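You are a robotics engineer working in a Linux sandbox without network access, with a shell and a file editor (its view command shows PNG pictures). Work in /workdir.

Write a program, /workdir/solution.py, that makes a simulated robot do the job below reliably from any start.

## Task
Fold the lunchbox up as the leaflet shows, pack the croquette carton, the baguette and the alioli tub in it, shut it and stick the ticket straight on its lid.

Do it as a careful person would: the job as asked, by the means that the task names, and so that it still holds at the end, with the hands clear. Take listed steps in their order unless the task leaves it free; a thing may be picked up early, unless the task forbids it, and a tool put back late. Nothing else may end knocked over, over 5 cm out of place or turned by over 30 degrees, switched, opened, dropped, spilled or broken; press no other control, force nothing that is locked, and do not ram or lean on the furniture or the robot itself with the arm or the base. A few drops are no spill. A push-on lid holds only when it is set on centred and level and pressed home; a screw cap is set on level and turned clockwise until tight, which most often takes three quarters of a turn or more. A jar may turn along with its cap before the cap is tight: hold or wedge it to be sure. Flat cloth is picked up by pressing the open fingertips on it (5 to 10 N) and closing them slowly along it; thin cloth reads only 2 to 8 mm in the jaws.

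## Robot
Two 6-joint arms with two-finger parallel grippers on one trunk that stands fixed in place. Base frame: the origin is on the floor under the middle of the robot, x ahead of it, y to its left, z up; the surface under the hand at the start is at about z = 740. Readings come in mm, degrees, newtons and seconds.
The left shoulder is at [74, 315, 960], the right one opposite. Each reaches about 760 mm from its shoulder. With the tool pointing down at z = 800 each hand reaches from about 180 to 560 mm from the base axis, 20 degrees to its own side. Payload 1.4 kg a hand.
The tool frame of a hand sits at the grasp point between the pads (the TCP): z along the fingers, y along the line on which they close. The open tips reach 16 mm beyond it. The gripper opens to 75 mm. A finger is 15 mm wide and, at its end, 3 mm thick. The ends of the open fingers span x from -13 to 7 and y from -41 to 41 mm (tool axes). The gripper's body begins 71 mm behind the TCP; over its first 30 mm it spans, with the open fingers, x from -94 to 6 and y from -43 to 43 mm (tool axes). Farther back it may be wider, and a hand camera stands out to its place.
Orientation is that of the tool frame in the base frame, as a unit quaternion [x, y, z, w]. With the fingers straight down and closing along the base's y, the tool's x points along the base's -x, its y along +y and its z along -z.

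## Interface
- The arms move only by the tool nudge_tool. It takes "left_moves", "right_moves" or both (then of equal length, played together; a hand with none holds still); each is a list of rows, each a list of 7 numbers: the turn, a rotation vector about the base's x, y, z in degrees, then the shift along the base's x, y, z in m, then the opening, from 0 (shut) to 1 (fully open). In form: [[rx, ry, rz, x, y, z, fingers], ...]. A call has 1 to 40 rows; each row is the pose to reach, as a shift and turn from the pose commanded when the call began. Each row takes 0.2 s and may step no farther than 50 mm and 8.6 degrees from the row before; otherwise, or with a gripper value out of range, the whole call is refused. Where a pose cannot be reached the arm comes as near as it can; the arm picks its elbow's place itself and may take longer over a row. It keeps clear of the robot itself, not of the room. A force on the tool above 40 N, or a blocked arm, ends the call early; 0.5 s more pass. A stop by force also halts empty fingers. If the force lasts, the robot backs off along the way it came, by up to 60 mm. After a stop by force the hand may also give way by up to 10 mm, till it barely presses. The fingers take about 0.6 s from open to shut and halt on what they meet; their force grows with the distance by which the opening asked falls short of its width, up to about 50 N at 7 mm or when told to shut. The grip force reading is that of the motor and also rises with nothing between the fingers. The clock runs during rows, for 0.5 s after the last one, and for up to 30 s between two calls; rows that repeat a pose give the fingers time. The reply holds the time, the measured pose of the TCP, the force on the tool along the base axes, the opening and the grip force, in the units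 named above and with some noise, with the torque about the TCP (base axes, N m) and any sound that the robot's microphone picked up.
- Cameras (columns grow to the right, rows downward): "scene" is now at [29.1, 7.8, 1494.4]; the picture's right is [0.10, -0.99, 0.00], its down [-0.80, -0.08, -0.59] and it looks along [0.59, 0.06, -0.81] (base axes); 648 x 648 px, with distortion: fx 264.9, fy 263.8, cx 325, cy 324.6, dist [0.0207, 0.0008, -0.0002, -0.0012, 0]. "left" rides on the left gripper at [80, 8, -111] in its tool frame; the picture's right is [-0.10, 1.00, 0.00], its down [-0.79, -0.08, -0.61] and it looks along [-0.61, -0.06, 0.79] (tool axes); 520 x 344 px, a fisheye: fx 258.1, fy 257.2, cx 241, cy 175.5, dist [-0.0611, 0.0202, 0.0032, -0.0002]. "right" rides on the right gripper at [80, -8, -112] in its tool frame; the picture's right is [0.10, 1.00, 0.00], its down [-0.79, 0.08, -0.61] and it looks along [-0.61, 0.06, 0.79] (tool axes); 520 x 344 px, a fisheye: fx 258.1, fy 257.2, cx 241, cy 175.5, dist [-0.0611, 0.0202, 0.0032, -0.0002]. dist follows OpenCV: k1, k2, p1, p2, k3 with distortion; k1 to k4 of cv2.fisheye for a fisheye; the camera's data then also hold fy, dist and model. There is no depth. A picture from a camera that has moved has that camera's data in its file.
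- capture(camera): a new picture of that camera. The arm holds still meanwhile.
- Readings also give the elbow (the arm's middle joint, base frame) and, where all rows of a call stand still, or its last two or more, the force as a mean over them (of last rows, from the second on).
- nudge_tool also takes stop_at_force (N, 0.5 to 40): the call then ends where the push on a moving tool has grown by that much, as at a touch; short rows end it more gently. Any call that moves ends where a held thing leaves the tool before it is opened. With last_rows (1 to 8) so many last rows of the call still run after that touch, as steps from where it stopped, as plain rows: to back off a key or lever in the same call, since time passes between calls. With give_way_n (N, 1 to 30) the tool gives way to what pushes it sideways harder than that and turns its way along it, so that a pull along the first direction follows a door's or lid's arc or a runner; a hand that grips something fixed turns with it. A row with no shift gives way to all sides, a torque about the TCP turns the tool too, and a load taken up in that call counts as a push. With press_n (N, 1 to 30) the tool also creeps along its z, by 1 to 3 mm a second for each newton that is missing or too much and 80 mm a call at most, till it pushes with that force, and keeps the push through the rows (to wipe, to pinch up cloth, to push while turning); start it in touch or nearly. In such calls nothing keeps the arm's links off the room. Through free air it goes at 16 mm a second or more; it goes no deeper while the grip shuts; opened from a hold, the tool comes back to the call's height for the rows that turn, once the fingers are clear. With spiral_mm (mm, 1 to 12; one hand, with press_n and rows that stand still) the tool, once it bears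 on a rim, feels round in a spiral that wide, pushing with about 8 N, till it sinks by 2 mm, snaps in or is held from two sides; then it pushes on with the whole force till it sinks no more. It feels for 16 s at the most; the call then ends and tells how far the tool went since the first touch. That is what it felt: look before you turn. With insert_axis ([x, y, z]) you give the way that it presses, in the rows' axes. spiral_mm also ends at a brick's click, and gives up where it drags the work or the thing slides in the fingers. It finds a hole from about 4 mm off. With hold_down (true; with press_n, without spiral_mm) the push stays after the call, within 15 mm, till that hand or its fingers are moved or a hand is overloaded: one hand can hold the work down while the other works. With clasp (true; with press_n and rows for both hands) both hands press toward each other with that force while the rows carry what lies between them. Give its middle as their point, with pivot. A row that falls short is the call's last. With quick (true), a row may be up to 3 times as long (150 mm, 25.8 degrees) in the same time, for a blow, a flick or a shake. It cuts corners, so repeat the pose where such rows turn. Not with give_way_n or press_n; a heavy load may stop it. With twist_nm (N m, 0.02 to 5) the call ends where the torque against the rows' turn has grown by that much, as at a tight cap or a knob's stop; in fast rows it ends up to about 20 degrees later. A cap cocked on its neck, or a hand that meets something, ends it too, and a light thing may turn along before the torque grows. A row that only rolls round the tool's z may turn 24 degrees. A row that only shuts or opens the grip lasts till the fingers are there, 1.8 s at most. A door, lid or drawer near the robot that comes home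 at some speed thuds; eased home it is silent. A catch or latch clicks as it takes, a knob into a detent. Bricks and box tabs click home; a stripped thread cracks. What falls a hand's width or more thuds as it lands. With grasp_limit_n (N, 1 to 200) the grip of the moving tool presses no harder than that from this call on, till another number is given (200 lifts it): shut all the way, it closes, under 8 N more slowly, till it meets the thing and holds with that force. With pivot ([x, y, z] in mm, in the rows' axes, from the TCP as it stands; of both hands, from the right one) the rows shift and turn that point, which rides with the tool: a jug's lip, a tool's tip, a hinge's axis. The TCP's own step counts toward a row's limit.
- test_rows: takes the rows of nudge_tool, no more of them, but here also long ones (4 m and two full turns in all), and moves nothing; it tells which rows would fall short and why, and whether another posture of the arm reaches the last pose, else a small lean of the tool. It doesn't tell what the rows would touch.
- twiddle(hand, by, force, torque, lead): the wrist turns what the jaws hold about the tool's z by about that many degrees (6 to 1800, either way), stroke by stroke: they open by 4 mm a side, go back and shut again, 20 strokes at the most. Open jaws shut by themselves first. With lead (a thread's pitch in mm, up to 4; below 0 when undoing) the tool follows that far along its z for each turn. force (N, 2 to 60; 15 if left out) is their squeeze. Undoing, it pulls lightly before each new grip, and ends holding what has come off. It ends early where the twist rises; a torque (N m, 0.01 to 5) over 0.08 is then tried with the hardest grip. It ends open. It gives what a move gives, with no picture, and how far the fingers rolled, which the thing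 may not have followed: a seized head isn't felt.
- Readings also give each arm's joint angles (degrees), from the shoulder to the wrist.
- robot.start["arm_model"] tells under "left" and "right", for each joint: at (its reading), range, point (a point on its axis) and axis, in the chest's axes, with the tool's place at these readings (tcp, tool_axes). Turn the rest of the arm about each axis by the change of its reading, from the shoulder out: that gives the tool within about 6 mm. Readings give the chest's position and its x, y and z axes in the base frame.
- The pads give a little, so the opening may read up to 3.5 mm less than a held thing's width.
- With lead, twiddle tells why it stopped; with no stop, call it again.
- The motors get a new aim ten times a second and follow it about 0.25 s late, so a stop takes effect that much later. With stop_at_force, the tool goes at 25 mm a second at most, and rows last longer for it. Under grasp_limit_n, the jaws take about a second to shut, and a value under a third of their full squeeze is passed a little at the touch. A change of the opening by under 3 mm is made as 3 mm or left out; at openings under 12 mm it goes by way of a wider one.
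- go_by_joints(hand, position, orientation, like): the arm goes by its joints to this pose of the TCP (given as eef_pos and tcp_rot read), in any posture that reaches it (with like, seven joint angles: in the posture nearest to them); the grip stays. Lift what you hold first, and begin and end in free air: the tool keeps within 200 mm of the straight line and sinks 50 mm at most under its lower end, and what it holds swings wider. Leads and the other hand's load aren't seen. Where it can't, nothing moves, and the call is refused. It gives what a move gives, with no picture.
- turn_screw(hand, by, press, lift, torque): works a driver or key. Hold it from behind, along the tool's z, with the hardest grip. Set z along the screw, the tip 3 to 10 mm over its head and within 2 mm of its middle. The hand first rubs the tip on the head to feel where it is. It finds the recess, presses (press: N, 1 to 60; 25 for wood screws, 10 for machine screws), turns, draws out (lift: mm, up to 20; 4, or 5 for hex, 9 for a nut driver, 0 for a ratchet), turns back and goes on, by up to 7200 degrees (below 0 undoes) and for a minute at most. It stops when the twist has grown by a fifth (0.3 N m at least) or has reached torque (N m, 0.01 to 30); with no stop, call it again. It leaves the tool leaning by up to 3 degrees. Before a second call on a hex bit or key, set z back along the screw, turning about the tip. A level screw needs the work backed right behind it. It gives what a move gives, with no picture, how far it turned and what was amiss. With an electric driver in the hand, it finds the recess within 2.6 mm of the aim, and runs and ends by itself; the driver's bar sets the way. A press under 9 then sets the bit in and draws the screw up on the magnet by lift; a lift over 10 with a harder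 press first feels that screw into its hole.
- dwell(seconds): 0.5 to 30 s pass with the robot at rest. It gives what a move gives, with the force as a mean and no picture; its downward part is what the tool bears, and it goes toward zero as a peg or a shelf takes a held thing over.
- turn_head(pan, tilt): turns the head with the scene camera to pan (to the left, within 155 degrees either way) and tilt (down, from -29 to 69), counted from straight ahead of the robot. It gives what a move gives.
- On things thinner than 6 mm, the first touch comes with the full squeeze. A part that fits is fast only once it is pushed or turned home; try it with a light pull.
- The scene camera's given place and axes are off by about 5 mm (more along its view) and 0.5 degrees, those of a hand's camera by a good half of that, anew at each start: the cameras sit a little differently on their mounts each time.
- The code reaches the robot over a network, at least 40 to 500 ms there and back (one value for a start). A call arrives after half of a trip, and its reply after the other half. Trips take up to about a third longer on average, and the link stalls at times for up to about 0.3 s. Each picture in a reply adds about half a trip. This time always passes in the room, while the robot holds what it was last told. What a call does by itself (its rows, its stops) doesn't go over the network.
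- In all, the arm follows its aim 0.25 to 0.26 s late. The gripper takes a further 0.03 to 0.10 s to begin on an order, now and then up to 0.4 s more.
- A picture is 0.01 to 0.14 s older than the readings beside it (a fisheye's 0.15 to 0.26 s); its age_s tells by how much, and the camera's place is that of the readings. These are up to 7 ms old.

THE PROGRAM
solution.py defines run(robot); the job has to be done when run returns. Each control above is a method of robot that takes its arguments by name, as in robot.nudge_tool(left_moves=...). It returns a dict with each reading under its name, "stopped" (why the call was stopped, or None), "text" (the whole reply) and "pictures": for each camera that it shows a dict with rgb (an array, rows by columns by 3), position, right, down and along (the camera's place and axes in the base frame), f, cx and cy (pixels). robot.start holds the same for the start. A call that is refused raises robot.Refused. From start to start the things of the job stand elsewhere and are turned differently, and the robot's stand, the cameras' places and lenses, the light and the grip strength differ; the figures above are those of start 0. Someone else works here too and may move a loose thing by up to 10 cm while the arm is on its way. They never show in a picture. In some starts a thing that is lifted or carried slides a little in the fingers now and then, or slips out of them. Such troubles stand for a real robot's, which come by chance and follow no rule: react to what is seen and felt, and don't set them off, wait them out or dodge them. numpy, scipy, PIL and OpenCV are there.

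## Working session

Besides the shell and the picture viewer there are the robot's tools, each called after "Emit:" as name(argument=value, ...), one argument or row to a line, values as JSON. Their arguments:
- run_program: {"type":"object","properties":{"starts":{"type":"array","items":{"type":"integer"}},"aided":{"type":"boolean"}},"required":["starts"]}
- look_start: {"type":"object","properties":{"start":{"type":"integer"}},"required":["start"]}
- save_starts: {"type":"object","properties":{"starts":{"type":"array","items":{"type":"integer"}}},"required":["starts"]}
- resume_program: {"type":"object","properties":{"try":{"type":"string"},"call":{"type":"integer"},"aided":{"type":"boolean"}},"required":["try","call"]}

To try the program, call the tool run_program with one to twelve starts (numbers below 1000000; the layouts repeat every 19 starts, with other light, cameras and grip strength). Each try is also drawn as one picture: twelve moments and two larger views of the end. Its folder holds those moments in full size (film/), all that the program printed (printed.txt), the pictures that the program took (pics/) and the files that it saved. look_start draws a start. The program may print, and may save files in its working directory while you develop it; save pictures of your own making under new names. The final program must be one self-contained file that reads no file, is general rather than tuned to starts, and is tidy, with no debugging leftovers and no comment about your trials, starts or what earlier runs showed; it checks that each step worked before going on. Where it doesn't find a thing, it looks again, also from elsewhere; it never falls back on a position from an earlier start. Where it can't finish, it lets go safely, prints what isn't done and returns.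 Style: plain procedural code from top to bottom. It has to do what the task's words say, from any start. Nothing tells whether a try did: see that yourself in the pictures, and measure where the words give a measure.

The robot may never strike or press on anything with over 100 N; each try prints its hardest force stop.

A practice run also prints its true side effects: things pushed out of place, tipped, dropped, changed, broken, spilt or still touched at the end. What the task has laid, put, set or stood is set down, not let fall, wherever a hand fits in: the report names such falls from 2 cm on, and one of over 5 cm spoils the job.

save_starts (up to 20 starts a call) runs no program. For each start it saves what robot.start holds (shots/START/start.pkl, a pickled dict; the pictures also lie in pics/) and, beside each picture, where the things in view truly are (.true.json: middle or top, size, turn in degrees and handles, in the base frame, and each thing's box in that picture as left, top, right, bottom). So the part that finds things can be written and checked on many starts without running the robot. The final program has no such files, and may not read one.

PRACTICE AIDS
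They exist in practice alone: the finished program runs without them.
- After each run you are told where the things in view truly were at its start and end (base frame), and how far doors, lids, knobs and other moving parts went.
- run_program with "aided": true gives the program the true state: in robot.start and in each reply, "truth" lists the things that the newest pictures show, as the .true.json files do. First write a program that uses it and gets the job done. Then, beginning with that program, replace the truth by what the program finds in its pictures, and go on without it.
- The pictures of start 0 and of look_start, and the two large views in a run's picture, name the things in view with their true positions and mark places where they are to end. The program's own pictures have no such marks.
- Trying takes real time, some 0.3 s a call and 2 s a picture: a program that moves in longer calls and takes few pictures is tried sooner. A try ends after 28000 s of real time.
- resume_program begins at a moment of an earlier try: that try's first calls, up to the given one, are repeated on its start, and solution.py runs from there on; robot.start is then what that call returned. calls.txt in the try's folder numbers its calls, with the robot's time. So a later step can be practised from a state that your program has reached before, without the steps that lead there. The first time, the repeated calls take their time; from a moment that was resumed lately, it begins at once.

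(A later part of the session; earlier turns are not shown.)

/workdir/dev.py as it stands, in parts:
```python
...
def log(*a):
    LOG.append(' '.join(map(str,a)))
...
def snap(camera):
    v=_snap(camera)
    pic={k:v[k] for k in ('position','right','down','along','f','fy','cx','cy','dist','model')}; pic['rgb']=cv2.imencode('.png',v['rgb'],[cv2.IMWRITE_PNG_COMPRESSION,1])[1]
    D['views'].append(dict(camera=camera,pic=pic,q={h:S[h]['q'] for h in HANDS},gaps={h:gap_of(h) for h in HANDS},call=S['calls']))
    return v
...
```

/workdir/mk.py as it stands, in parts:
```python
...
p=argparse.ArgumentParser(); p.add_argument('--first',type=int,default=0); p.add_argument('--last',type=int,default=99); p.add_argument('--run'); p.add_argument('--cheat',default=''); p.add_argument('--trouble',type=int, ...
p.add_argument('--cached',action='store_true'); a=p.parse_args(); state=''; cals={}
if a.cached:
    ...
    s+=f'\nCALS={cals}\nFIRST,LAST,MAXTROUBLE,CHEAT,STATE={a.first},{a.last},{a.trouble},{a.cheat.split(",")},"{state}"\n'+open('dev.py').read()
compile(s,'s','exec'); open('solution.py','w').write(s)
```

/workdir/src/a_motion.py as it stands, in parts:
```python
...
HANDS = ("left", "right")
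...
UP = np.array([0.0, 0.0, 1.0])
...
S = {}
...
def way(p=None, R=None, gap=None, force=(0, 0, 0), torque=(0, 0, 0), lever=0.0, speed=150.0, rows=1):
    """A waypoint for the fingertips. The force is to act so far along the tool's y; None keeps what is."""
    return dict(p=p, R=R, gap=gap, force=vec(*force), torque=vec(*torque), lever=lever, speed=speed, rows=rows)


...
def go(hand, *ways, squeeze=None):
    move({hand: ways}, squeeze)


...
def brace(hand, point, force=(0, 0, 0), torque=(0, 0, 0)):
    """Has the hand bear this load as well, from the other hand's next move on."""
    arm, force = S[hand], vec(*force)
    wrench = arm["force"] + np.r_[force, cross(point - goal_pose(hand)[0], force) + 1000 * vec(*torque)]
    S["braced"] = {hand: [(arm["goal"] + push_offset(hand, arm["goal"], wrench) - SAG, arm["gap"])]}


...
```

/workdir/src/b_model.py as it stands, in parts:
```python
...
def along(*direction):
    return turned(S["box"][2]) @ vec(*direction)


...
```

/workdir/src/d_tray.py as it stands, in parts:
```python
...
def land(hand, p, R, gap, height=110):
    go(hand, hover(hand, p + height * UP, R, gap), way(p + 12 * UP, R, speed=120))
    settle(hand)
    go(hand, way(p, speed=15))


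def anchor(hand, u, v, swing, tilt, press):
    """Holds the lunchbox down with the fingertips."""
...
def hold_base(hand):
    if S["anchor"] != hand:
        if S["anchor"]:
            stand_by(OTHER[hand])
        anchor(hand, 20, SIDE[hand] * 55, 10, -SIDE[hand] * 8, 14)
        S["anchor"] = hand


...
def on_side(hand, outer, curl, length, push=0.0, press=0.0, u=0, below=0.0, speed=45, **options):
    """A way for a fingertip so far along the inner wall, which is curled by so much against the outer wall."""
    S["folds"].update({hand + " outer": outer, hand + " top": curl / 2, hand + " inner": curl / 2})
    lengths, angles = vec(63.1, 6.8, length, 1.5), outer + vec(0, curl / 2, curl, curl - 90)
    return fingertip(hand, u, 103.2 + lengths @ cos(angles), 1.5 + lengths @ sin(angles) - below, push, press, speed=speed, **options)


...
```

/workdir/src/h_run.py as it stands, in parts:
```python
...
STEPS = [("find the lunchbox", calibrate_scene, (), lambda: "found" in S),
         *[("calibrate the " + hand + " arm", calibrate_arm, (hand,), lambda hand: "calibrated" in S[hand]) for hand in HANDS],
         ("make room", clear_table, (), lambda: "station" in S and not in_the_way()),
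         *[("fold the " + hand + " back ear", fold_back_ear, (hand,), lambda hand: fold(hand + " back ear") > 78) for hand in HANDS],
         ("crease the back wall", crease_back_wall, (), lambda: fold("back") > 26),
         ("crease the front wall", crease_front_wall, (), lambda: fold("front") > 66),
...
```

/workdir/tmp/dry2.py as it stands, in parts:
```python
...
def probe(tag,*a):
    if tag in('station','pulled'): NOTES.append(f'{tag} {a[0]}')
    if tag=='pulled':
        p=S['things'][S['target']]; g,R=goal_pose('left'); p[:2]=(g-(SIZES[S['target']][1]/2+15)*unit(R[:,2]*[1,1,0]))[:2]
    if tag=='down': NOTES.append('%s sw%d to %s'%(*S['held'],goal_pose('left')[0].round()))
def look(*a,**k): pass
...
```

Emit:
run_program(
  starts=[5,0,13,16],
  aided=true,
)

```text
start 5: the program ran to its end; ended at 531 s after 430 calls; force stops 0; side effects: menu box left back ear is still touched; menu box right front ear is still touched; menu box left front ear is still touched; picture: runs/074_start5/film.png
truly, at the start (base frame, mm): lunchbox middle [352.0, 15.0, 741.0], turned -94.0 degrees; croquette carton middle [649.0, 225.0, 756.0], turned -86.0 degrees; lunchbox inside top [356.0, 14.0, 743.0], turned -94.0 degrees; baguette middle [661.0, 354.0, 755.0], turned 151.0 degrees; alioli tub middle [465.0, 390.0, 762.0], turned 42.0 degrees; ticket middle [598.0, -298.0, 815.0], turned -98.0 degrees; lunchbox left inner wall middle [365.0, 218.0, 741.0], turned to 0.0 degrees (shut 90.0, open 0.0); lunchbox right front ear middle [252.0, -107.0, 741.0], turned to -0.0 degrees (shut 90.0, open 0.0); lunchbox left wall top middle [363.0, 184.0, 741.0], turned to 0.0 degrees (shut 90.0, open 0.0); lunchbox left outer wall middle [361.0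, 149.0, 741.0], turned to 0.0 degrees (shut 90.0, open 0.0); lunchbox front wall middle [260.0, 21.0, 741.0], turned to 0.0 degrees (shut 90.0, open 0.0); lunchbox right outer wall middle [343.0, -120.0, 741.0], turned to 0.0 degrees (shut 90.0, open 0.0); lunchbox right wall top middle [341.0, -155.0, 741.0], turned to 0.0 degrees (shut 90.0, open 0.0); lunchbox left back ear middle [452.0, 136.0, 741.0], turned to 0.0 degrees (shut 90.0, open 0.0); lunchbox left front ear middle [269.0, 148.0, 741.0], turned to -0.0 degrees (shut 90.0, open 0.0); lunchbox right inner wall middle [339.0, -189.0, 741.0], turned to 0.0 degrees (shut 90.0, open 0.0)
truly, at the end (base frame, mm): lunchbox middle [416.0, 17.0, 741.0], turned -80.0 degrees; croquette carton middle [649.0, 225.0, 756.0], turned -86.0 degrees; lunchbox inside top [420.0, 17.0, 743.0], turned -80.0 degrees; baguette middle [661.0, 354.0, 755.0], turned 151.0 degrees; alioli tub middle [465.0, 390.0, 762.0], turned 42.0 degrees; ticket middle [598.0, -298.0, 815.0], turned -98.0 degrees; lunchbox right outer wall middle [439.0, -108.0, 763.0], turned to 42.5 degrees (shut 90.0, open 0.0); lunchbox left back ear middle [469.0, 128.0, 781.0], turned to 90.6 degrees (shut 90.0, open 0.0); lunchbox left outer wall middle [392.0, 149.0, 742.0], turned to 0.1 degrees (shut 90.0, open 0.0); lunchbox right back ear middle [505.0, -68.0, 781.0], turned to 90.9 degrees (shut 90.0, open 0.0); lunchbox right front ear middle [395.0, -89.0, 776.0], turned to 89.7 degrees (shut 90.0, open 0.0); lunchbox right wall top middle [444.0, -132.0, 787.0], turned to 14.6 degrees (shut 90.0, open 0.0); lunchbox left front ear middle [355.0, 118.0, 776.0], turned to 66.4 degrees (shut 90.0, open 0.0); lunchbox left wall top middle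 [386.0, 184.0, 742.0], turned to 0.2 degrees (shut 90.0, open 0.0); lunchbox right inner wall middle [445.0, -140.0, 820.0], turned to 22.8 degrees (shut 90.0, open 0.0); lunchbox left inner wall middle [380.0, 217.0, 742.0], turned to 0.1 degrees (shut 90.0, open 0.0)
truly, parts that move: lunchbox left inner wall turns from 90 (shut) to 0 (open) degrees: 0 at the start, -0.1 to 1.2 on the way, 0.1 at the end; lunchbox right front ear turns from 90 (shut) to 0 (open) degrees: -0 at the start, -6 to 172 on the way, 89.7 at the end; lunchbox left wall top turns from 90 (shut) to 0 (open) degrees: 0 at the start, 0 to 1.1 on the way, 0.2 at the end; lunchbox left outer wall turns from 90 (shut) to 0 (open) degrees: 0 at the start, 0 to 0.7 on the way, 0.1 at the end; lunchbox front wall turns from 90 (shut) to 0 (open) degrees: 0 at the start, 0 to 138.4 on the way, 74.5 at the end; lunchbox right outer wall turns from 90 (shut) to 0 (open) degrees: 0 at the start, 0 to 88.7 on the way, 42.5 at the end; lunchbox right wall top turns from 90 (shut) to 0 (open) degrees: 0 at the start, 0 to 22.2 on the way, 14.6 at the end; lunchbox left back ear turns from 90 (shut) to 0 (open) degrees: 0 at the start, 0 to 172 on the way, 90.6 at the end
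#319 close the right side: the right side would not close
#358 close the right side: the left hand missed the ears
#430 close the right side: the right side would not close
END enough 12

start 0: the program ran to its end; ended at 676 s after 542 calls; force stops 0; side effects: menu box right front ear is still touched; menu box right back ear is still touched; menu box left back ear is still touched; menu box left front ear is still touched; picture: runs/074_start0/film.png
truly, at the start (base frame, mm): lunchbox middle [313.0, 19.0, 741.0], turned -72.0 degrees; croquette carton middle [469.0, 294.0, 756.0], turned 56.0 degrees; lunchbox inside top [317.0, 20.0, 743.0], turned -72.0 degrees; baguette middle [677.0, 387.0, 755.0], turned -51.0 degrees; alioli tub middle [497.0, 415.0, 762.0], turned 90.0 degrees; ticket middle [498.0, -266.0, 815.0], turned -70.0 degrees; lunchbox right front ear middle [266.0, -131.0, 741.0], turned to -0.0 degrees (shut 90.0, open 0.0); lunchbox front wall middle [225.0, -10.0, 741.0], turned to 0.0 degrees (shut 90.0, open 0.0); lunchbox right outer wall middle [356.0, -109.0, 741.0], turned to 0.0 degrees (shut 90.0, open 0.0); lunchbox right wall top middle [367.0, -142.0, 741.0], turned to 0.0 degrees (shut 90.0, open 0.0); lunchbox right inner wall middle [378.0, -175.0, 741.0], turned to 0.0 degrees (shut 90.0, open 0.0); lunchbox right back ear middle [440.0, -73.0, 741.0], turned to 0.0 degrees (shut 90.0, open 0.0); lunchbox back wall middle [401.0, 48.0, 741.0], turned to -0.0 degrees (shut 90.0, open 0.0); lunchbox left front ear middle [186.0, 111.0, 741.0], turned to -0.0 degrees (shut 90.0, open 0.0); lunchbox left outer wall middle [270.0, 147.0, 741.0], turned to 0.0 degrees (shut 90.0, open 0.0); lunchbox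 left wall top middle [259.0, 180.0, 741.0], turned to 0.0 degrees (shut 90.0, open 0.0)
truly, at the end (base frame, mm): lunchbox middle [393.0, 17.0, 741.0], turned -92.0 degrees; croquette carton middle [376.0, 348.0, 756.0], turned 0.0 degrees; lunchbox inside top [397.0, 17.0, 743.0], turned -92.0 degrees; baguette middle [677.0, 387.0, 755.0], turned -51.0 degrees; alioli tub middle [497.0, 415.0, 762.0], turned 90.0 degrees; ticket middle [498.0, -266.0, 815.0], turned -70.0 degrees; lunchbox right back ear middle [423.0, -83.0, 771.0], turned to 90.6 degrees (shut 90.0, open 0.0); lunchbox right outer wall middle [389.0, -114.0, 755.0], turned to 25.7 degrees (shut 90.0, open 0.0); lunchbox right front ear middle [355.0, -81.0, 773.0], turned to 90.3 degrees (shut 90.0, open 0.0); lunchbox left outer wall middle [397.0, 152.0, 742.0], turned to 0.0 degrees (shut 90.0, open 0.0); lunchbox left front ear middle [361.0, 117.0, 773.0], turned to 93.8 degrees (shut 90.0, open 0.0); lunchbox right wall top middle [388.0, -143.0, 772.0], turned to 51.5 degrees (shut 90.0, open 0.0); lunchbox right inner wall middle [388.0, -138.0, 806.0], turned to 23.6 degrees (shut 90.0, open 0.0); lunchbox left wall top middle [398.0, 187.0, 742.0], turned to -0.0 degrees (shut 90.0, open 0.0); lunchbox back wall middle [454.0, 16.0, 773.0], turned to 91.2 degrees (shut 90.0, open 0.0); lunchbox left lid wing middle [456.0, 131.0, 865.0], turned to 0.0 degrees (shut 90.0, open 0.0)
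truly, parts that move: lunchbox right front ear turns from 90 (shut) to 0 (open) degrees: -0 at the start, -4.9 to 172 on the way, 90.3 at the end; lunchbox front wall turns from 90 (shut) to 0 (open) degrees: 0 at the start, 0 to 137.8 on the way, 87.6 at the end; lunchbox right outer wall turns from 90 (shut) to 0 (open) degrees: 0 at the start, 0 to 64.7 on the way, 25.7 at the end; lunchbox right wall top turns from 90 (shut) to 0 (open) degrees: 0 at the start, -0.1 to 98.3 on the way, 51.5 at the end; lunchbox right inner wall turns from 90 (shut) to 0 (open) degrees: 0 at the start, -1.4 to 51.1 on the way, 23.6 at the end; lunchbox right back ear turns from 90 (shut) to 0 (open) degrees: 0 at the start, 0 to 172 on the way, 90.6 at the end; lunchbox back wall turns from 90 (shut) to 0 (open) degrees: -0 at the start, -0 to 92.2 on the way, 91.2 at the end; lunchbox left front ear turns from 90 (shut) to 0 (open) degrees: -0 at the start, -4.9 to 172 on the way, 93.8 at the end
#374 close the right side: the right side would not close
#454 close the right side: the right side would not close
#542 close the right side: the right side would not close
END enough 12

start 13: the program ran to its end; ended at 770 s after 570 calls; force stops 3, the hardest at 52 N; side effects: menu box right side is still touched; menu box right inner is still touched; picture: runs/074_start13/film.png
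truly, at the start (base frame, mm): lunchbox middle [439.0, -112.0, 741.0], turned -116.0 degrees; croquette carton middle [623.0, 165.0, 756.0], turned -178.0 degrees; lunchbox inside top [443.0, -114.0, 743.0], turned -116.0 degrees; baguette middle [639.0, 89.0, 755.0], turned 174.0 degrees; alioli tub middle [430.0, 330.0, 762.0], turned 98.0 degrees; ticket middle [528.0, -492.0, 815.0], turned -66.0 degrees; lunchbox left front ear middle [414.0, 43.0, 741.0], turned to -0.0 degrees (shut 90.0, open 0.0); lunchbox right front ear middle [300.0, -185.0, 741.0], turned to -0.0 degrees (shut 90.0, open 0.0); lunchbox front wall middle [356.0, -71.0, 741.0], turned to 0.0 degrees (shut 90.0, open 0.0); lunchbox right outer wall middle [379.0, -233.0, 741.0], turned to 0.0 degrees (shut 90.0, open 0.0); lunchbox right wall top middle [364.0, -264.0, 741.0], turned to 0.0 degrees (shut 90.0, open 0.0); lunchbox right inner wall middle [348.0, -295.0, 741.0], turned to 0.0 degrees (shut 90.0, open 0.0); lunchbox left outer wall middle [499.0, 9.0, 741.0], turned to 0.0 degrees (shut 90.0, open 0.0); lunchbox left wall top middle [515.0, 40.0, 741.0], turned to 0.0 degrees (shut 90.0, open 0.0); lunchbox left inner wall middle [530.0, 71.0, 741.0], turned to 0.0 degrees (shut 90.0, open 0.0); lunchbox right back ear middle [465.0, -267.0, 741.0], turned to 0.0 degrees (shut 90.0, open 0.0)
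truly, at the end (base frame, mm): lunchbox middle [394.0, 2.0, 742.0], turned -90.0 degrees; croquette carton middle [494.0, 429.0, 756.0], turned 179.0 degrees; lunchbox inside top [398.0, 2.0, 743.0], turned -90.0 degrees; baguette middle [352.0, 453.0, 755.0], turned -179.0 degrees; alioli tub middle [430.0, 330.0, 762.0], turned 98.0 degrees; ticket middle [528.0, -492.0, 815.0], turned -66.0 degrees; lunchbox right outer wall middle [394.0, -101.0, 773.0], turned to 89.6 degrees (shut 90.0, open 0.0); lunchbox right inner wall middle [394.0, -95.0, 773.0], turned to 88.2 degrees (shut 90.0, open 0.0); lunchbox right front ear middle [360.0, -98.0, 772.0], turned to 89.5 degrees (shut 90.0, open 0.0); lunchbox right wall top middle [394.0, -98.0, 804.0], turned to 92.2 degrees (shut 90.0, open 0.0); lunchbox left inner wall middle [393.0, 206.0, 742.0], turned to -0.3 degrees (shut 90.0, open 0.0); lunchbox right back ear middle [430.0, -98.0, 773.0], turned to 89.5 degrees (shut 90.0, open 0.0); lunchbox left wall top middle [393.0, 172.0, 742.0], turned to -0.2 degrees (shut 90.0, open 0.0); lunchbox front wall middle [332.0, 2.0, 773.0], turned to 89.2 degrees (shut 90.0, open 0.0); lunchbox left outer wall middle [394.0, 137.0, 742.0], turned to 0.3 degrees (shut 90.0, open 0.0); lunchbox right lid wing middle [461.0, -113.0, 865.0], turned to 0.0 degrees (shut 90.0, open 0.0)
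truly, parts that move: lunchbox left front ear turns from 90 (shut) to 0 (open) degrees: -0 at the start, -6.2 to 172 on the way, 85.6 at the end; lunchbox right front ear turns from 90 (shut) to 0 (open) degrees: -0 at the start, -6.2 to 172 on the way, 89.5 at the end; lunchbox front wall turns from 90 (shut) to 0 (open) degrees: 0 at the start, 0 to 138.6 on the way, 89.2 at the end; lunchbox right outer wall turns from 90 (shut) to 0 (open) degrees: 0 at the start, 0 to 90.4 on the way, 89.6 at the end; lunchbox right wall top turns from 90 (shut) to 0 (open) degrees: 0 at the start, 0 to 98.9 on the way, 92.2 at the end; lunchbox right inner wall turns from 90 (shut) to 0 (open) degrees: 0 at the start, -1.6 to 104.7 on the way, 88.2 at the end; lunchbox left outer wall turns from 90 (shut) to 0 (open) degrees: 0 at the start, 0 to 0.7 on the way, 0.3 at the end; lunchbox left wall top turns from 90 (shut) to 0 (open) degrees: 0 at the start, -0.7 to 0 on the way, -0.2 at the end
#85 make room: it did not take
#532 close the left side: a hand was stopped on its way
#550 close the left side: a hand was stopped on its way
#570 close the left side: a hand was stopped on its way
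END enough 13

start 16: the program ran to its end; ended at 1226 s after 925 calls; force stops 0; side effects: menu box lid is still touched; menu box left dust is still touched; picture: runs/074_start16/film.png
truly, at the start (base frame, mm): lunchbox middle [255.0, -33.0, 741.0], turned -77.0 degrees; croquette carton middle [397.0, 320.0, 756.0], turned -55.0 degrees; lunchbox inside top [259.0, -32.0, 743.0], turned -77.0 degrees; baguette middle [432.0, 203.0, 755.0], turned -6.0 degrees; alioli tub middle [546.0, 368.0, 762.0], turned 117.0 degrees; ticket middle [374.0, -455.0, 815.0], turned -85.0 degrees; lunchbox right back ear middle [373.0, -136.0, 741.0], turned to 0.0 degrees (shut 90.0, open 0.0); lunchbox right outer wall middle [286.0, -165.0, 741.0], turned to 0.0 degrees (shut 90.0, open 0.0); lunchbox back wall middle [346.0, -12.0, 741.0], turned to -0.0 degrees (shut 90.0, open 0.0); lunchbox right wall top middle [294.0, -199.0, 741.0], turned to 0.0 degrees (shut 90.0, open 0.0); lunchbox left back ear middle [315.0, 112.0, 741.0], turned to 0.0 degrees (shut 90.0, open 0.0); lunchbox right inner wall middle [302.0, -232.0, 741.0], turned to 0.0 degrees (shut 90.0, open 0.0); lunchbox left inner wall middle [208.0, 165.0, 741.0], turned to 0.0 degrees (shut 90.0, open 0.0); lunchbox left lid wing middle [409.0, 122.0, 741.0], turned to 0.0 degrees (shut 90.0, open 0.0); lunchbox right front ear middle [195.0, -178.0, 741.0], turned to -0.0 degrees (shut 90.0, open 0.0); lunchbox right lid wing middle [462.0, -103.0, 741.0], turned to 0.0 degrees (shut 90.0, open 0.0)
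truly, at the end (base frame, mm): lunchbox middle [395.0, -10.0, 741.0], turned -83.0 degrees; croquette carton middle [377.0, -40.0, 759.0], turned -81.0 degrees; lunchbox inside top [399.0, -9.0, 743.0], turned -83.0 degrees; baguette middle [428.0, -25.0, 758.0], turned -80.0 degrees; alioli tub middle [372.0, 42.0, 765.0], turned 26.0 degrees; lunchbox left lid wing middle [440.0, 112.0, 865.0], turned to 3.3 degrees (shut 90.0, open 0.0); lunchbox tuck flap middle [428.0, -6.0, 926.0], turned to 87.1 degrees (shut 90.0, open 0.0); lunchbox left wall top middle [382.0, 90.0, 804.0], turned to 92.8 degrees (shut 90.0, open 0.0); lunchbox lid middle [456.0, -2.0, 864.0], turned to 0.1 degrees (shut 90.0, open 0.0); lunchbox left inner wall middle [383.0, 86.0, 773.0], turned to 86.6 degrees (shut 90.0, open 0.0); lunchbox left outer wall middle [382.0, 93.0, 773.0], turned to 89.6 degrees (shut 90.0, open 0.0); lunchbox back wall middle [456.0, -2.0, 773.0], turned to 89.9 degrees (shut 90.0, open 0.0); lunchbox right lid wing middle [446.0, -100.0, 865.0], turned to 79.5 degrees (shut 90.0, open 0.0); lunchbox front wall middle [334.0, -18.0, 773.0], turned to 89.7 degrees (shut 90.0, open 0.0); lunchbox right wall top middle [408.0, -109.0, 805.0], turned to 83.0 degrees (shut 90.0, open 0.0); lunchbox right inner wall middle [407.0, -105.0, 774.0], turned to 96.3 degrees (shut 90.0, open 0.0)
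truly, parts that move: lunchbox right back ear turns from 90 (shut) to 0 (open) degrees: 0 at the start, 0 to 172 on the way, 89.5 at the end; lunchbox right outer wall turns from 90 (shut) to 0 (open) degrees: 0 at the start, 0 to 90.4 on the way, 89.6 at the end; lunchbox back wall turns from 90 (shut) to 0 (open) degrees: -0 at the start, -0 to 90.4 on the way, 89.9 at the end; lunchbox right wall top turns from 90 (shut) to 0 (open) degrees: 0 at the start, 0 to 84.2 on the way, 83 at the end; lunchbox left back ear turns from 90 (shut) to 0 (open) degrees: 0 at the start, 0 to 172 on the way, 89.5 at the end; lunchbox right inner wall turns from 90 (shut) to 0 (open) degrees: 0 at the start, 0 to 107.9 on the way, 96.3 at the end; lunchbox left inner wall turns from 90 (shut) to 0 (open) degrees: 0 at the start, -1.6 to 111.2 on the way, 86.6 at the end; lunchbox left lid wing turns from 90 (shut) to 0 (open) degrees: 0 at the start, -0.9 to 70.3 on the way, 3.3 at the end
#229 crease the front wall: the right hand missed the card
#305 crease the front wall: the fingers missed the front wall's edge
#802 fold the lid's flaps: it did not take
#865 fold the lid's flaps: the right hand missed the card
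#925 fold the lid's flaps: the right hand missed the card
END enough 17
```

```bash
cd /workdir; python3 tmp/lg.py '074*' 10,11 9 'edge|lifted' | grep -v '^##' | cut -c1-110; sed -n '121,133p;348,359p' tmp/v1/steps.py
```

```text
edge #266 l [-3,192,5]e[1,-3,1] r1F[1,6,0] g 74.9 | back35 front71
lifted! #267 l [0,127,108]e[4,-14,2] r4F[0,0,-2] g 74.6 |
edge #294 r [-2,-191,6]e[2,4,2] r1F[-3,-8,1] g 74.9 |
lifted! #295 r [3,-123,108]e[7,18,3] r4F[-3,-3,0] g 74.9 | RO2 RT2
edge #394 l [-6,191,6]e[-2,-4,2] r1F[0,8,3] g 74.9 | back34 front71
lifted! #395 l [0,124,109]e[4,-17,4] r5F[0,-1,-2] g 74.5 |
edge #422 r [-4,-194,5]e[0,1,1] r1F[-2,-8,0] g 74.9 |
lifted! #423 r [1,-127,109]e[5,14,3] r4F[-1,0,-2] g 74.9 | RO2 RT2
edge #362 l [-3,197,3]e[1,2,-1] r3F[2,9,10] g 75.0 | back33 front68
lifted! #363 l [-9,127,93]e[-5,-14,-13] r5F[0,0,-2] g 75.0 | LI-2 LT2
edge #390 r [-10,-193,6]e[-6,2,2] r2F[-2,-8,2] g 75.0 | LO28 LT30 LI.
lifted! #391 r [-7,-124,103]e[-3,17,-2] r6F[-2,-1,0] g 74.6 | LI3
edge #208 l [-5,193,5]e[0,-2,2] r1F[-1,7,2] g 75.0 | back35 front71 LFE86 RFE86
lifted! #209 l [0,123,109]e[4,-19,3] r4F[-1,0,-2] g 74.4 |
edge #236 r [-3,-191,5]e[1,4,1] r1F[0,-8,1] g 75.0 |
lifted! #237 r [0,-124,108]e[4,18,2] r5F[0,0,-1] g 74.7 |
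def find_edge(hand, p, R, push):
    """Lands beside a flat flap and slides the fingertip along the table against its edge."""
    land(hand, p - 10 * unit(push), R, 1)
    go(hand, way(force=[0, 0, -3], rows=2), way(p, force=push - [0, 0, 1.5], speed=20), way(force=push - [0, 0, 1.5], rows=2))
    show("edge", hand)


def pad_way(s, u, reach, height, force, gap=75, lean=6, pitch=0, finger=1, **options):
    """The outer (finger=1) or inner fingertip at a place of side s; force is (inward, upward)."""
    R = held(180, pitch, -s * lean)
    p = at(u, s * reach, height) - finger * s * gap / 2 * R[:, 1]
    return way(p, R, gap / 75, along(0, -s * force[0], force[1]), lever=finger * s * gap / 2, **options)

def raise_side(hand):
    s = SIDE[hand]
    w = on_side(hand, 0, 0, 59.2, (0, 0), pitch=8)
    find_edge(hand, w["p"], w["R"], along(0, -6 * s, 0))
    go(hand, *[on_side(hand, outer, curl, 61.2, (push, 0), pitch=8) for outer, curl, push in ((3, 3, 6), (9, 9, 5.4), (18, 18, 4.5), (28, 28, 3.5), (38, 36, 2.5), (50, 40, 2))])
    check("up", hand)
    go(hand, on_side(hand, 64, 42, 45, (2, 0), pitch=8), on_side(hand, 76, 42, 42, (2, 0), pitch=8))
    check("up", hand)
    w = on_side(hand, 38, 14, 61, (0, 0), pitch=8, speed=100)
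    go(hand, on_side(hand, 55, 25, 50, (0, 0), pitch=8, speed=100), w, way(w["p"] + along(0, s * 10, 50)))
    S["folds"].update({hand + " outer": 38, hand + " top": 7, hand + " inner": 7})
```

```bash
cd /workdir && python3 - <<'E'
s=open('mk.py').read()
s=s.replace("p.add_argument('--cached'","p.add_argument('--extra'); p.add_argument('--cached'").replace("compile(s,'s','exec')","s+=open(a.extra).read() if a.extra else ''\ncompile(s,'s','exec')")
open('mk.py','w').write(s)
E
cat > tmp/x1.py <<'E'

def experiment():
    hand='left'; anchor('right',20,-55,10,8,22)
    for N,H,lean,u,tag in ((2,7,6,-4,''),(6,10,6,-4,''),(2,13,6,-4,''),(6,10,1,-4,''),(6,10,14,-4,''),(4,8,25,-4,''),(2,4,6,-4,''),(6,10,6,-30,''),(8,12,3,-4,'')):
        def on(*a,**k): return on_side(hand,*a,u=u,lean=lean,**k)
        w=on(0,0,59.2); inward=along(0,-1,0); log('N',N,'H',H,'lean',lean,'u',u)
        land(hand,w['p']-10*inward,w['R'],75,40)
        brace('right',w['p'],-0.6*H*inward)
        go(hand,way(force=-N*UP,lever=37.5,rows=3)); probe('table',hand)
        go(hand,on(0,0,59.2,H,N,speed=20),on(0,0,59.2,H,N,rows=3)); probe('edge',hand)
        for a in (2,5,9):
            go(hand,on(a,a,59.2,H),on(a,a,59.2,H)); probe('up',hand)
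        go(hand,way(on(9,9,90)['p']),way(on(0,0,45)['p']+40*UP),on(0,0,45,below=-14),on(0,0,45,0,3,below=-3,speed=20),way(on(0,0,45)['p']+40*UP))
        look()
    raise SystemError('x')
STEPS[4]=('x',experiment,(),lambda:False)
def brief(a): return ' '.join('%s=%.0f'%(k[5].upper(),v) for k,v in sorted(a.items()) if k in('left outer','left top','left inner'))
E
python3 mk.py --cheat look,survey,things,spot --trouble 0 --cached --extra tmp/x1.py && python3 tmp/mock.py 9 | tail -3
```

```text
END x 4
9 264.6000000000001
```

Emit:
run_program(
  starts=[5],
  aided=true,
)

```text
start 5: the program ran to its end; ended at 168 s after 156 calls; force stops 0; side effects: menu box is still touched; picture: runs/075_start5/film.png
truly, at the start (base frame, mm): lunchbox middle [352.0, 15.0, 741.0], turned -94.0 degrees; croquette carton middle [649.0, 225.0, 756.0], turned -86.0 degrees; lunchbox inside top [356.0, 14.0, 743.0], turned -94.0 degrees; baguette middle [661.0, 354.0, 755.0], turned 151.0 degrees; alioli tub middle [465.0, 390.0, 762.0], turned 42.0 degrees; ticket middle [598.0, -298.0, 815.0], turned -98.0 degrees; lunchbox left inner wall middle [365.0, 218.0, 741.0], turned to 0.0 degrees (shut 90.0, open 0.0); lunchbox right front ear middle [252.0, -107.0, 741.0], turned to -0.0 degrees (shut 90.0, open 0.0); lunchbox left wall top middle [363.0, 184.0, 741.0], turned to 0.0 degrees (shut 90.0, open 0.0); lunchbox left outer wall middle [361.0, 149.0, 741.0], turned to 0.0 degrees (shut 90.0, open 0.0); lunchbox front wall middle [260.0, 21.0, 741.0], turned to 0.0 degrees (shut 90.0, open 0.0); lunchbox right outer wall middle [343.0, -120.0, 741.0], turned to 0.0 degrees (shut 90.0, open 0.0); lunchbox right wall top middle [341.0, -155.0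, 741.0], turned to 0.0 degrees (shut 90.0, open 0.0); lunchbox left back ear middle [452.0, 136.0, 741.0], turned to 0.0 degrees (shut 90.0, open 0.0); lunchbox left front ear middle [269.0, 148.0, 741.0], turned to -0.0 degrees (shut 90.0, open 0.0); lunchbox right inner wall middle [339.0, -189.0, 741.0], turned to 0.0 degrees (shut 90.0, open 0.0)
truly, at the end (base frame, mm): lunchbox middle [352.0, 14.0, 741.0], turned -94.0 degrees; croquette carton middle [649.0, 225.0, 756.0], turned -86.0 degrees; lunchbox inside top [356.0, 14.0, 743.0], turned -94.0 degrees; baguette middle [661.0, 354.0, 755.0], turned 151.0 degrees; alioli tub middle [465.0, 390.0, 762.0], turned 42.0 degrees; ticket middle [598.0, -298.0, 815.0], turned -98.0 degrees; lunchbox left wall top middle [363.0, 184.0, 742.0], turned to -0.1 degrees (shut 90.0, open 0.0); lunchbox left inner wall middle [365.0, 218.0, 742.0], turned to 0.1 degrees (shut 90.0, open 0.0); lunchbox left outer wall middle [361.0, 149.0, 742.0], turned to 0.0 degrees (shut 90.0, open 0.0); lunchbox right outer wall middle [344.0, -121.0, 742.0], turned to 0.0 degrees (shut 90.0, open 0.0); lunchbox back wall middle [445.0, 8.0, 741.0], turned to 0.0 degrees (shut 90.0, open 0.0); lunchbox right back ear middle [436.0, -119.0, 742.0], turned to 0.0 degrees (shut 90.0, open 0.0); lunchbox right wall top middle [342.0, -156.0, 742.0], turned to -0.0 degrees (shut 90.0, open 0.0); lunchbox left back ear middle [452.0, 135.0, 742.0], turned to 0.0 degrees (shut 90.0, open 0.0); lunchbox left front ear middle [269.0, 147.0, 742.0], turned to 0.1 degrees (shut 90.0, open 0.0); lunchbox front wall middle [260.0, 20.0, 742.0], turned to 0.0 degrees (shut 90.0, open 0.0)
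truly, parts that move: lunchbox left inner wall turns from 90 (shut) to 0 (open) degrees: 0 at the start, -0.1 to 14.7 on the way, 0.1 at the end; lunchbox right front ear turns from 90 (shut) to 0 (open) degrees: -0 at the start, -0 to -0 on the way, 0 at the end; lunchbox left wall top turns from 90 (shut) to 0 (open) degrees: 0 at the start, -0.2 to 14.1 on the way, -0.1 at the end; lunchbox left outer wall turns from 90 (shut) to 0 (open) degrees: 0 at the start, 0 to 6.1 on the way, 0 at the end; lunchbox front wall turns from 90 (shut) to 0 (open) degrees: 0 at the start, 0 to 0 on the way, 0 at the end; lunchbox right outer wall turns from 90 (shut) to 0 (open) degrees: 0 at the start, 0 to 0 on the way, 0 at the end; lunchbox right wall top turns from 90 (shut) to 0 (open) degrees: 0 at the start, 0 to 0 on the way, -0 at the end; lunchbox left back ear turns from 90 (shut) to 0 (open) degrees: 0 at the start, 0 to 0 on the way, 0 at the end
END x 4
```

```bash
cd /workdir && grep -v look runs/075_start5/log.txt | tail -55 | sed -E 's/#[0-9]+ t[0-9]+ l//; s/g 7[0-9.]+//; s/  +/ /g; s/\| \[[^]]*\]/|/' | cut -c1-100
```

```text
 anchored #16 t17 r [ 15 -60 -1] e [-5.2 -5. -5.5] r1 F [ 0 1 22] g 8.7 | O=-0
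N 2 H 7 lean 6 u -4
 table [ -4 206 5] e [0. 0.9 1. ] r0 F [0 0 1] | I=-0 O=-0 T=-0
 edge [ -4 193 6] e [-0.2 -2.2 1.7] r1 F [0 9 4] | I=-0 O=0 T=-0
 up [ -4 193 6] e [ 0. -2.2 -4.5] r1 F [ 1 8 -2] | I=-0 O=0 T=-0
 up [ -4 192 19] e [ 0.2 -2. -1.4] r1 F [1 8 0] | I=3 O=3 T=3
 up [ -4 189 32] e [-0. -2.9 -1.7] r1 F [0 7 1] | I=9 O=3 T=9
N 6 H 10 lean 6 u -4
 table [ -5 205 5] e [-0.7 -0.1 0.6] r0 F [0 1 8] | I=0 O=0 T=-0
 edge [ -4 192 5] e [-0.5 -3.1 1.3] r1 F [-1 11 8] | I=0 O=0 T=-0
 up [ -4 192 7] e [ 0.4 -3. -3.2] r1 F [-1 11 -1] | I=0 O=0 T=-0
 up [ -3 191 21] e [ 0.5 -3.5 0.1] r1 F [-1 10 0] | I=7 O=-0 T=7
 up [ -3 185 36] e [ 0.7 -6.5 2.7] r1 F [-2 9 1] | I=14 O=-0 T=14
N 2 H 13 lean 6 u -4
 table [ -4 205 5] e [ 0.5 -0.1 1.2] r0 F [0 0 2] | I=0 O=0 T=-0
 edge [ -3 191 6] e [ 1.2 -4.2 2.4] r2 F [-3 15 1] | I=0 O=0 T=-0
 up [ -3 191 7] e [ 1.3 -3.8 -3.4] r2 F [ 0 15 -1] | I=0 O=0 T=-0
 up [ -3 189 20] e [ 1.2 -4.7 -0.2] r2 F [-3 13 -1] | I=6 O=-0 T=6
 up [ -3 184 37] e [ 1.2 -7.9 3.3] r2 F [-2 12 3] | I=15 O=-0 T=14
N 6 H 10 lean 1 u -4
 table [ -4 204 2] e [-0.2 -1.2 1.1] r1 F [1 2 9] | I=0 O=-0 T=0
 edge [ -3 192 2] e [ 0.8 -2.8 1.1] r2 F [-1 12 8] | I=0 O=-0 T=0
 up [ -3 192 4] e [ 1.2 -2.7 -3.8] r1 F [-1 11 -2] | I=0 O=0 T=0
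 up [ -3 190 18] e [ 1.4 -3.5 0.5] r1 F [-2 11 0] | I=7 O=-0 T=7
 up [ -3 185 33] e [ 1.5 -6.1 2.4] r1 F [-3 10 1] | I=14 O=-0 T=14
N 6 H 10 lean 14 u -4
 table [ -4 207 10] e [0.2 0.9 0.6] r0 F [0 0 8] | I=0 O=0 T=-0
 edge [ -4 194 11] e [ 0.3 -2.4 1.6] r1 F [-1 12 7] | I=0 O=0 T=-0
 up [ -3 193 12] e [ 1. -2.5 -4. ] r1 F [ 1 11 -2] | I=0 O=0 T=-0
 up [ -3 192 26] e [ 1.1 -3. -0. ] r1 F [ 0 10 1] | I=6 O=-0 T=6
 up [ -3 187 40] e [ 1. -5.3 1.4] r1 F [1 9 0] | I=13 O=-0 T=13
N 4 H 8 lean 25 u -4
 table [ -5 210 17] e [-1. 1.3 1.1] r0 F [0 2 9] | I=0 O=0 T=-0
 edge [ -4 197 18] e [ 0.3 -1.7 2.4] r1 F [0 9 7] | I=0 O=0 T=-0
 up [ -4 196 19] e [-0.1 -1.7 -3.1] r1 F [ 0 9 -1] | I=0 O=0 T=-0
 up [ -4 195 32] e [-0.4 -2. -0.1] r1 F [ 0 9 -1] | I=4 O=2 T=4
 up [ -6 161 56] e [ -2.5 -33.5 10.5] r8 F [ 0 0 -1] | I=-0 O=0 T=-0
N 2 H 4 lean 6 u -4
 table [ -3 205 5] e [0.7 0.2 1.1] r0 F [ 0 -1 4] | I=0 O=0 T=-0
 edge [ -4 194 5] e [ 0.4 -1. 1.2] r0 F [0 5 2] | I=0 O=0 T=-0
 up [ -3 194 6] e [ 0.5 -1. -5. ] r0 F [ 1 4 -1] | I=0 O=0 T=-0
 up [ -4 193 18] e [ 0.4 -0.8 -3.1] r0 F [ 1 5 -1] | I=2 O=3 T=2
 up [ -4 191 32] e [ 0.4 -0.9 -1.5] r0 F [-1 4 0] | I=6 O=6 T=6
N 6 H 10 lean 6 u -30
 table [-31 205 5] e [-0.7 -0.5 0.6] r0 F [0 0 8] | I=0 O=0 T=-0
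 edge [-30 195 5] e [0.1 0.2 0.9] r1 F [-1 12 8] | I=-0 O=0 T=-0
 up [-30 195 6] e [ 0.4 0.4 -4.4] r1 F [-2 11 -3] | I=-0 O=0 T=-0
 up [-30 194 19] e [ 0.1 0.3 -2. ] r0 F [-1 12 0] | I=6 O=-0 T=6
 up [-29 189 34] e [ 0.5 -2.3 0.1] r0 F [-2 11 0] | I=13 O=-0 T=12
N 8 H 12 lean 3 u -4
 table [ -5 204 2] e [-1.3 -0.4 0. ] r0 F [ 1 1 10] | I=0 O=0 T=-0
 edge [ -5 191 2] e [-0.5 -3.5 0.4] r1 F [-1 13 11] | I=0 O=0 T=-0
 up [ -4 192 4] e [ 0. -3.1 -4.4] r1 F [-3 11 -1] | I=0 O=0 T=-0
 up [ -4 190 18] e [ 0.2 -3.8 -0.5] r1 F [-3 12 1] | I=7 O=-0 T=6
 up [ -4 186 32] e [ 0.2 -5.9 0.6] r1 F [-2 11 2] | I=14 O=-0 T=13
```

```bash
cd /workdir && cat > tmp/x1.py <<'E'

def experiment():
    hand='left'; hold_base('right')
    for L,speed,H,N in ((61.2,120,7,2),(61.2,45,7,2),(59.2,120,7,2),(57,45,7,2),(61.2,12,7,2),(59.2,12,7,2),(59.2,25,7,2),(59.2,45,10,6),(59.2,120,10,6),(59.2,12,10,6),(59.2,12,5,2)):
        def on(*a,**k): return on_side(hand,*a,u=-4,**k)
        w=on(0,0,59.2); inward=along(0,-1,0); log('L',L,'speed',speed,'H',H,'N',N)
        land(hand,w['p']-10*inward,w['R'],75,40); push=H*inward-N*UP
        go(hand, way(force=-(N+1) * UP, rows=2), way(w["p"], force=push, speed=20), way(force=push, rows=2)); probe('edge',hand)
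        go(hand,*[on(a,a,L,h*H/7,speed=speed) for a,h in ((3,7),(9,6))]); probe('up',hand)
        go(hand,way(on(9,9,90)['p']),way(on(0,0,45)['p']+40*UP),on(0,0,45,below=-14),on(0,0,45,0,3,below=-3,speed=20),way(on(0,0,45)['p']+40*UP))
        look()
    raise SystemError('x')
STEPS[4]=('x',experiment,(),lambda:False)
def brief(a): return ' '.join('%s=%.0f'%(k[5].upper(),v) for k,v in sorted(a.items()) if k in('left outer','left top','left inner'))
E
python3 mk.py --cheat look,survey,things,spot --trouble 0 --cached --extra tmp/x1.py && python3 tmp/mock.py 9 | tail -3
```

```text
END x 4
9 267.0
```

Emit:
run_program(
  starts=[5],
  aided=true,
)

```text
start 5: the program ran to its end; ended at 167 s after 145 calls; force stops 0; side effects: menu box is still touched; picture: runs/076_start5/film.png
truly, at the start (base frame, mm): lunchbox middle [352.0, 15.0, 741.0], turned -94.0 degrees; croquette carton middle [649.0, 225.0, 756.0], turned -86.0 degrees; lunchbox inside top [356.0, 14.0, 743.0], turned -94.0 degrees; baguette middle [661.0, 354.0, 755.0], turned 151.0 degrees; alioli tub middle [465.0, 390.0, 762.0], turned 42.0 degrees; ticket middle [598.0, -298.0, 815.0], turned -98.0 degrees; lunchbox left inner wall middle [365.0, 218.0, 741.0], turned to 0.0 degrees (shut 90.0, open 0.0); lunchbox right front ear middle [252.0, -107.0, 741.0], turned to -0.0 degrees (shut 90.0, open 0.0); lunchbox left wall top middle [363.0, 184.0, 741.0], turned to 0.0 degrees (shut 90.0, open 0.0); lunchbox left outer wall middle [361.0, 149.0, 741.0], turned to 0.0 degrees (shut 90.0, open 0.0); lunchbox front wall middle [260.0, 21.0, 741.0], turned to 0.0 degrees (shut 90.0, open 0.0); lunchbox right outer wall middle [343.0, -120.0, 741.0], turned to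 0.0 degrees (shut 90.0, open 0.0); lunchbox right wall top middle [341.0, -155.0, 741.0], turned to 0.0 degrees (shut 90.0, open 0.0); lunchbox left back ear middle [452.0, 136.0, 741.0], turned to 0.0 degrees (shut 90.0, open 0.0); lunchbox left front ear middle [269.0, 148.0, 741.0], turned to -0.0 degrees (shut 90.0, open 0.0); lunchbox right inner wall middle [339.0, -189.0, 741.0], turned to 0.0 degrees (shut 90.0, open 0.0)
truly, at the end (base frame, mm): lunchbox middle [352.0, 11.0, 741.0], turned -94.0 degrees; croquette carton middle [649.0, 225.0, 756.0], turned -86.0 degrees; lunchbox inside top [356.0, 11.0, 743.0], turned -94.0 degrees; baguette middle [661.0, 354.0, 755.0], turned 151.0 degrees; alioli tub middle [465.0, 390.0, 762.0], turned 42.0 degrees; ticket middle [598.0, -298.0, 815.0], turned -98.0 degrees; lunchbox left wall top middle [362.0, 181.0, 742.0], turned to -0.0 degrees (shut 90.0, open 0.0); lunchbox left inner wall middle [364.0, 215.0, 741.0], turned to 0.0 degrees (shut 90.0, open 0.0); lunchbox left outer wall middle [360.0, 146.0, 742.0], turned to 0.0 degrees (shut 90.0, open 0.0); lunchbox right outer wall middle [344.0, -124.0, 742.0], turned to 0.0 degrees (shut 90.0, open 0.0); lunchbox back wall middle [445.0, 5.0, 741.0], turned to 0.0 degrees (shut 90.0, open 0.0); lunchbox right back ear middle [436.0, -122.0, 742.0], turned to 0.0 degrees (shut 90.0, open 0.0); lunchbox right wall top middle [341.0, -159.0, 742.0], turned to -0.0 degrees (shut 90.0, open 0.0); lunchbox left front ear middle [268.0, 144.0, 742.0], turned to 0.0 degrees (shut 90.0, open 0.0); lunchbox left back ear middle [451.0, 133.0, 742.0], turned to 0.0 degrees (shut 90.0, open 0.0); lunchbox front wall middle [259.0, 17.0, 742.0], turned to 0.0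 degrees (shut 90.0, open 0.0)
truly, parts that move: lunchbox left inner wall turns from 90 (shut) to 0 (open) degrees: 0 at the start, 0 to 11.7 on the way, 0 at the end; lunchbox right front ear turns from 90 (shut) to 0 (open) degrees: -0 at the start, -0 to -0 on the way, 0 at the end; lunchbox left wall top turns from 90 (shut) to 0 (open) degrees: 0 at the start, -0.1 to 11.9 on the way, -0 at the end; lunchbox left outer wall turns from 90 (shut) to 0 (open) degrees: 0 at the start, 0 to 6.4 on the way, 0 at the end; lunchbox front wall turns from 90 (shut) to 0 (open) degrees: 0 at the start, 0 to 0 on the way, 0 at the end; lunchbox right outer wall turns from 90 (shut) to 0 (open) degrees: 0 at the start, 0 to 0 on the way, 0 at the end; lunchbox right wall top turns from 90 (shut) to 0 (open) degrees: 0 at the start, 0 to 0 on the way, -0 at the end; lunchbox left back ear turns from 90 (shut) to 0 (open) degrees: 0 at the start, 0 to 0 on the way, 0 at the end
END x 4
```

```bash
cd /workdir && grep -v look runs/076_start5/log.txt | tail -33 | sed -E 's/#[0-9]+ t[0-9]+ l \[[^]]*\]//; s/g 7[0-9.]+//; s/  +/ /g; s/\| \[[^]]*\]/|/' | paste - - - | cut -c1-200
```

```text
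L 61.2 speed 120 H 7 N 2	 edge e [ 0.7 -2.3 1.5] r1 F [0 8 5] | I=-0 O=0 T=-0	 up e [ 1.1 -4.6 1.5] r1 F [ 0 4 -1] | I=7 O=6 T=8
L 61.2 speed 45 H 7 N 2	 edge e [ 0.3 -1.5 1.6] r1 F [0 7 4] | I=0 O=0 T=-0	 up e [ 0.6 -3.5 0.2] r1 F [ 0 6 -3] | I=7 O=6 T=7
L 59.2 speed 120 H 7 N 2	 edge e [ 0.7 -1.8 1.4] r1 F [1 8 2] | I=0 O=0 T=-0	 up e [ 1.2 -2.3 0.8] r1 F [-1 6 -1] | I=7 O=6 T=8
L 57 speed 45 H 7 N 2	 edge e [ 1.1 -2.2 1.7] r1 F [1 8 2] | I=0 O=0 T=-0	 up e [ 1.3 -1.1 0.5] r1 F [-1 6 0] | I=10 O=3 T=10
L 61.2 speed 12 H 7 N 2	 edge e [-0.8 -2.1 1.6] r1 F [1 7 5] | I=0 O=0 T=-0	 up e [-0.1 -3.9 -0. ] r1 F [ 0 5 -2] | I=7 O=6 T=7
L 59.2 speed 12 H 7 N 2	 edge e [-0.5 -2.1 1.4] r1 F [-1 7 3] | I=0 O=0 T=-0	 up e [-0.2 -2.3 0.6] r1 F [ 0 7 -2] | I=8 O=5 T=8
L 59.2 speed 25 H 7 N 2	 edge e [ 0.1 -1.5 1.5] r1 F [0 8 5] | I=0 O=0 T=-0	 up e [ 0.9 -2.6 1.5] r1 F [-1 7 -1] | I=9 O=4 T=9
L 59.2 speed 45 H 10 N 6	 edge e [-0.2 -2.7 0.7] r1 F [ 0 10 8] | I=0 O=0 T=-0	 up e [ 0.4 -4.9 1.3] r1 F [-1 7 0] | I=10 O=3 T=10
L 59.2 speed 120 H 10 N 6	 edge e [ 0.6 -2. 0.6] r0 F [ 0 10 10] | I=0 O=0 T=-0	 up e [ 1.5 -4.6 2. ] r1 F [-1 7 1] | I=10 O=3 T=10
L 59.2 speed 12 H 10 N 6	 edge e [ 0.5 -2.1 0.8] r1 F [0 9 9] | I=0 O=0 T=-0	 up e [ 1.1 -4.6 2.9] r1 F [ 0 7 -1] | I=12 O=2 T=12
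L 59.2 speed 12 H 5 N 2	 edge e [ 0. -1.1 1.3] r0 F [-1 5 3] | I=0 O=0 T=-0	 up e [ 0.3 -1.3 -0.2] r1 F [-1 4 -2] | I=6 O=6 T=6
```

```bash
cd /workdir && cat > tmp/x1.py <<'E'

def experiment():
    hand='left'; hold_base('right')
    def dump():
        for c in ('scene',)+HANDS: snap(c)
        log('   ',*['%s%s t%s'%(n[9:],t['centre'],t.get('tilt')) for n,t in S['T'].items() if n in('lunchbox','lunchbox left inner wall','lunchbox left outer wall','lunchbox right inner wall')])
    for L,speed,H,N in ((59.2,12,7,2),(59.2,45,10,6),(61.2,120,7,2)):
        def on(*a,**k): return on_side(hand,*a,u=-4,**k)
        w=on(0,0,59.2); inward=along(0,-1,0); log('L',L,'speed',speed,'H',H,'N',N)
        land(hand,w['p']-10*inward,w['R'],75,110); push=H*inward-N*UP
        go(hand, way(force=-(N+1) * UP, rows=2)); probe('table',hand); dump()
        go(hand, way(w["p"], force=push, speed=20), way(force=push, rows=2)); probe('edge',hand); dump()
        go(hand,*[on(a,a,L,h*H/7,speed=speed) for a,h in ((3,7),(9,6))]); probe('up',hand)
        go(hand,way(on(9,9,90)['p']),way(on(0,0,45)['p']+40*UP))
        look()
    raise SystemError('x')
STEPS[10]=('x',experiment,(),lambda:False)
E
python3 mk.py --cheat look,survey,things,spot --trouble 0 --extra tmp/x1.py --first 10 --run 074_start5
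```

```text
resume 074_start5 call 202
```

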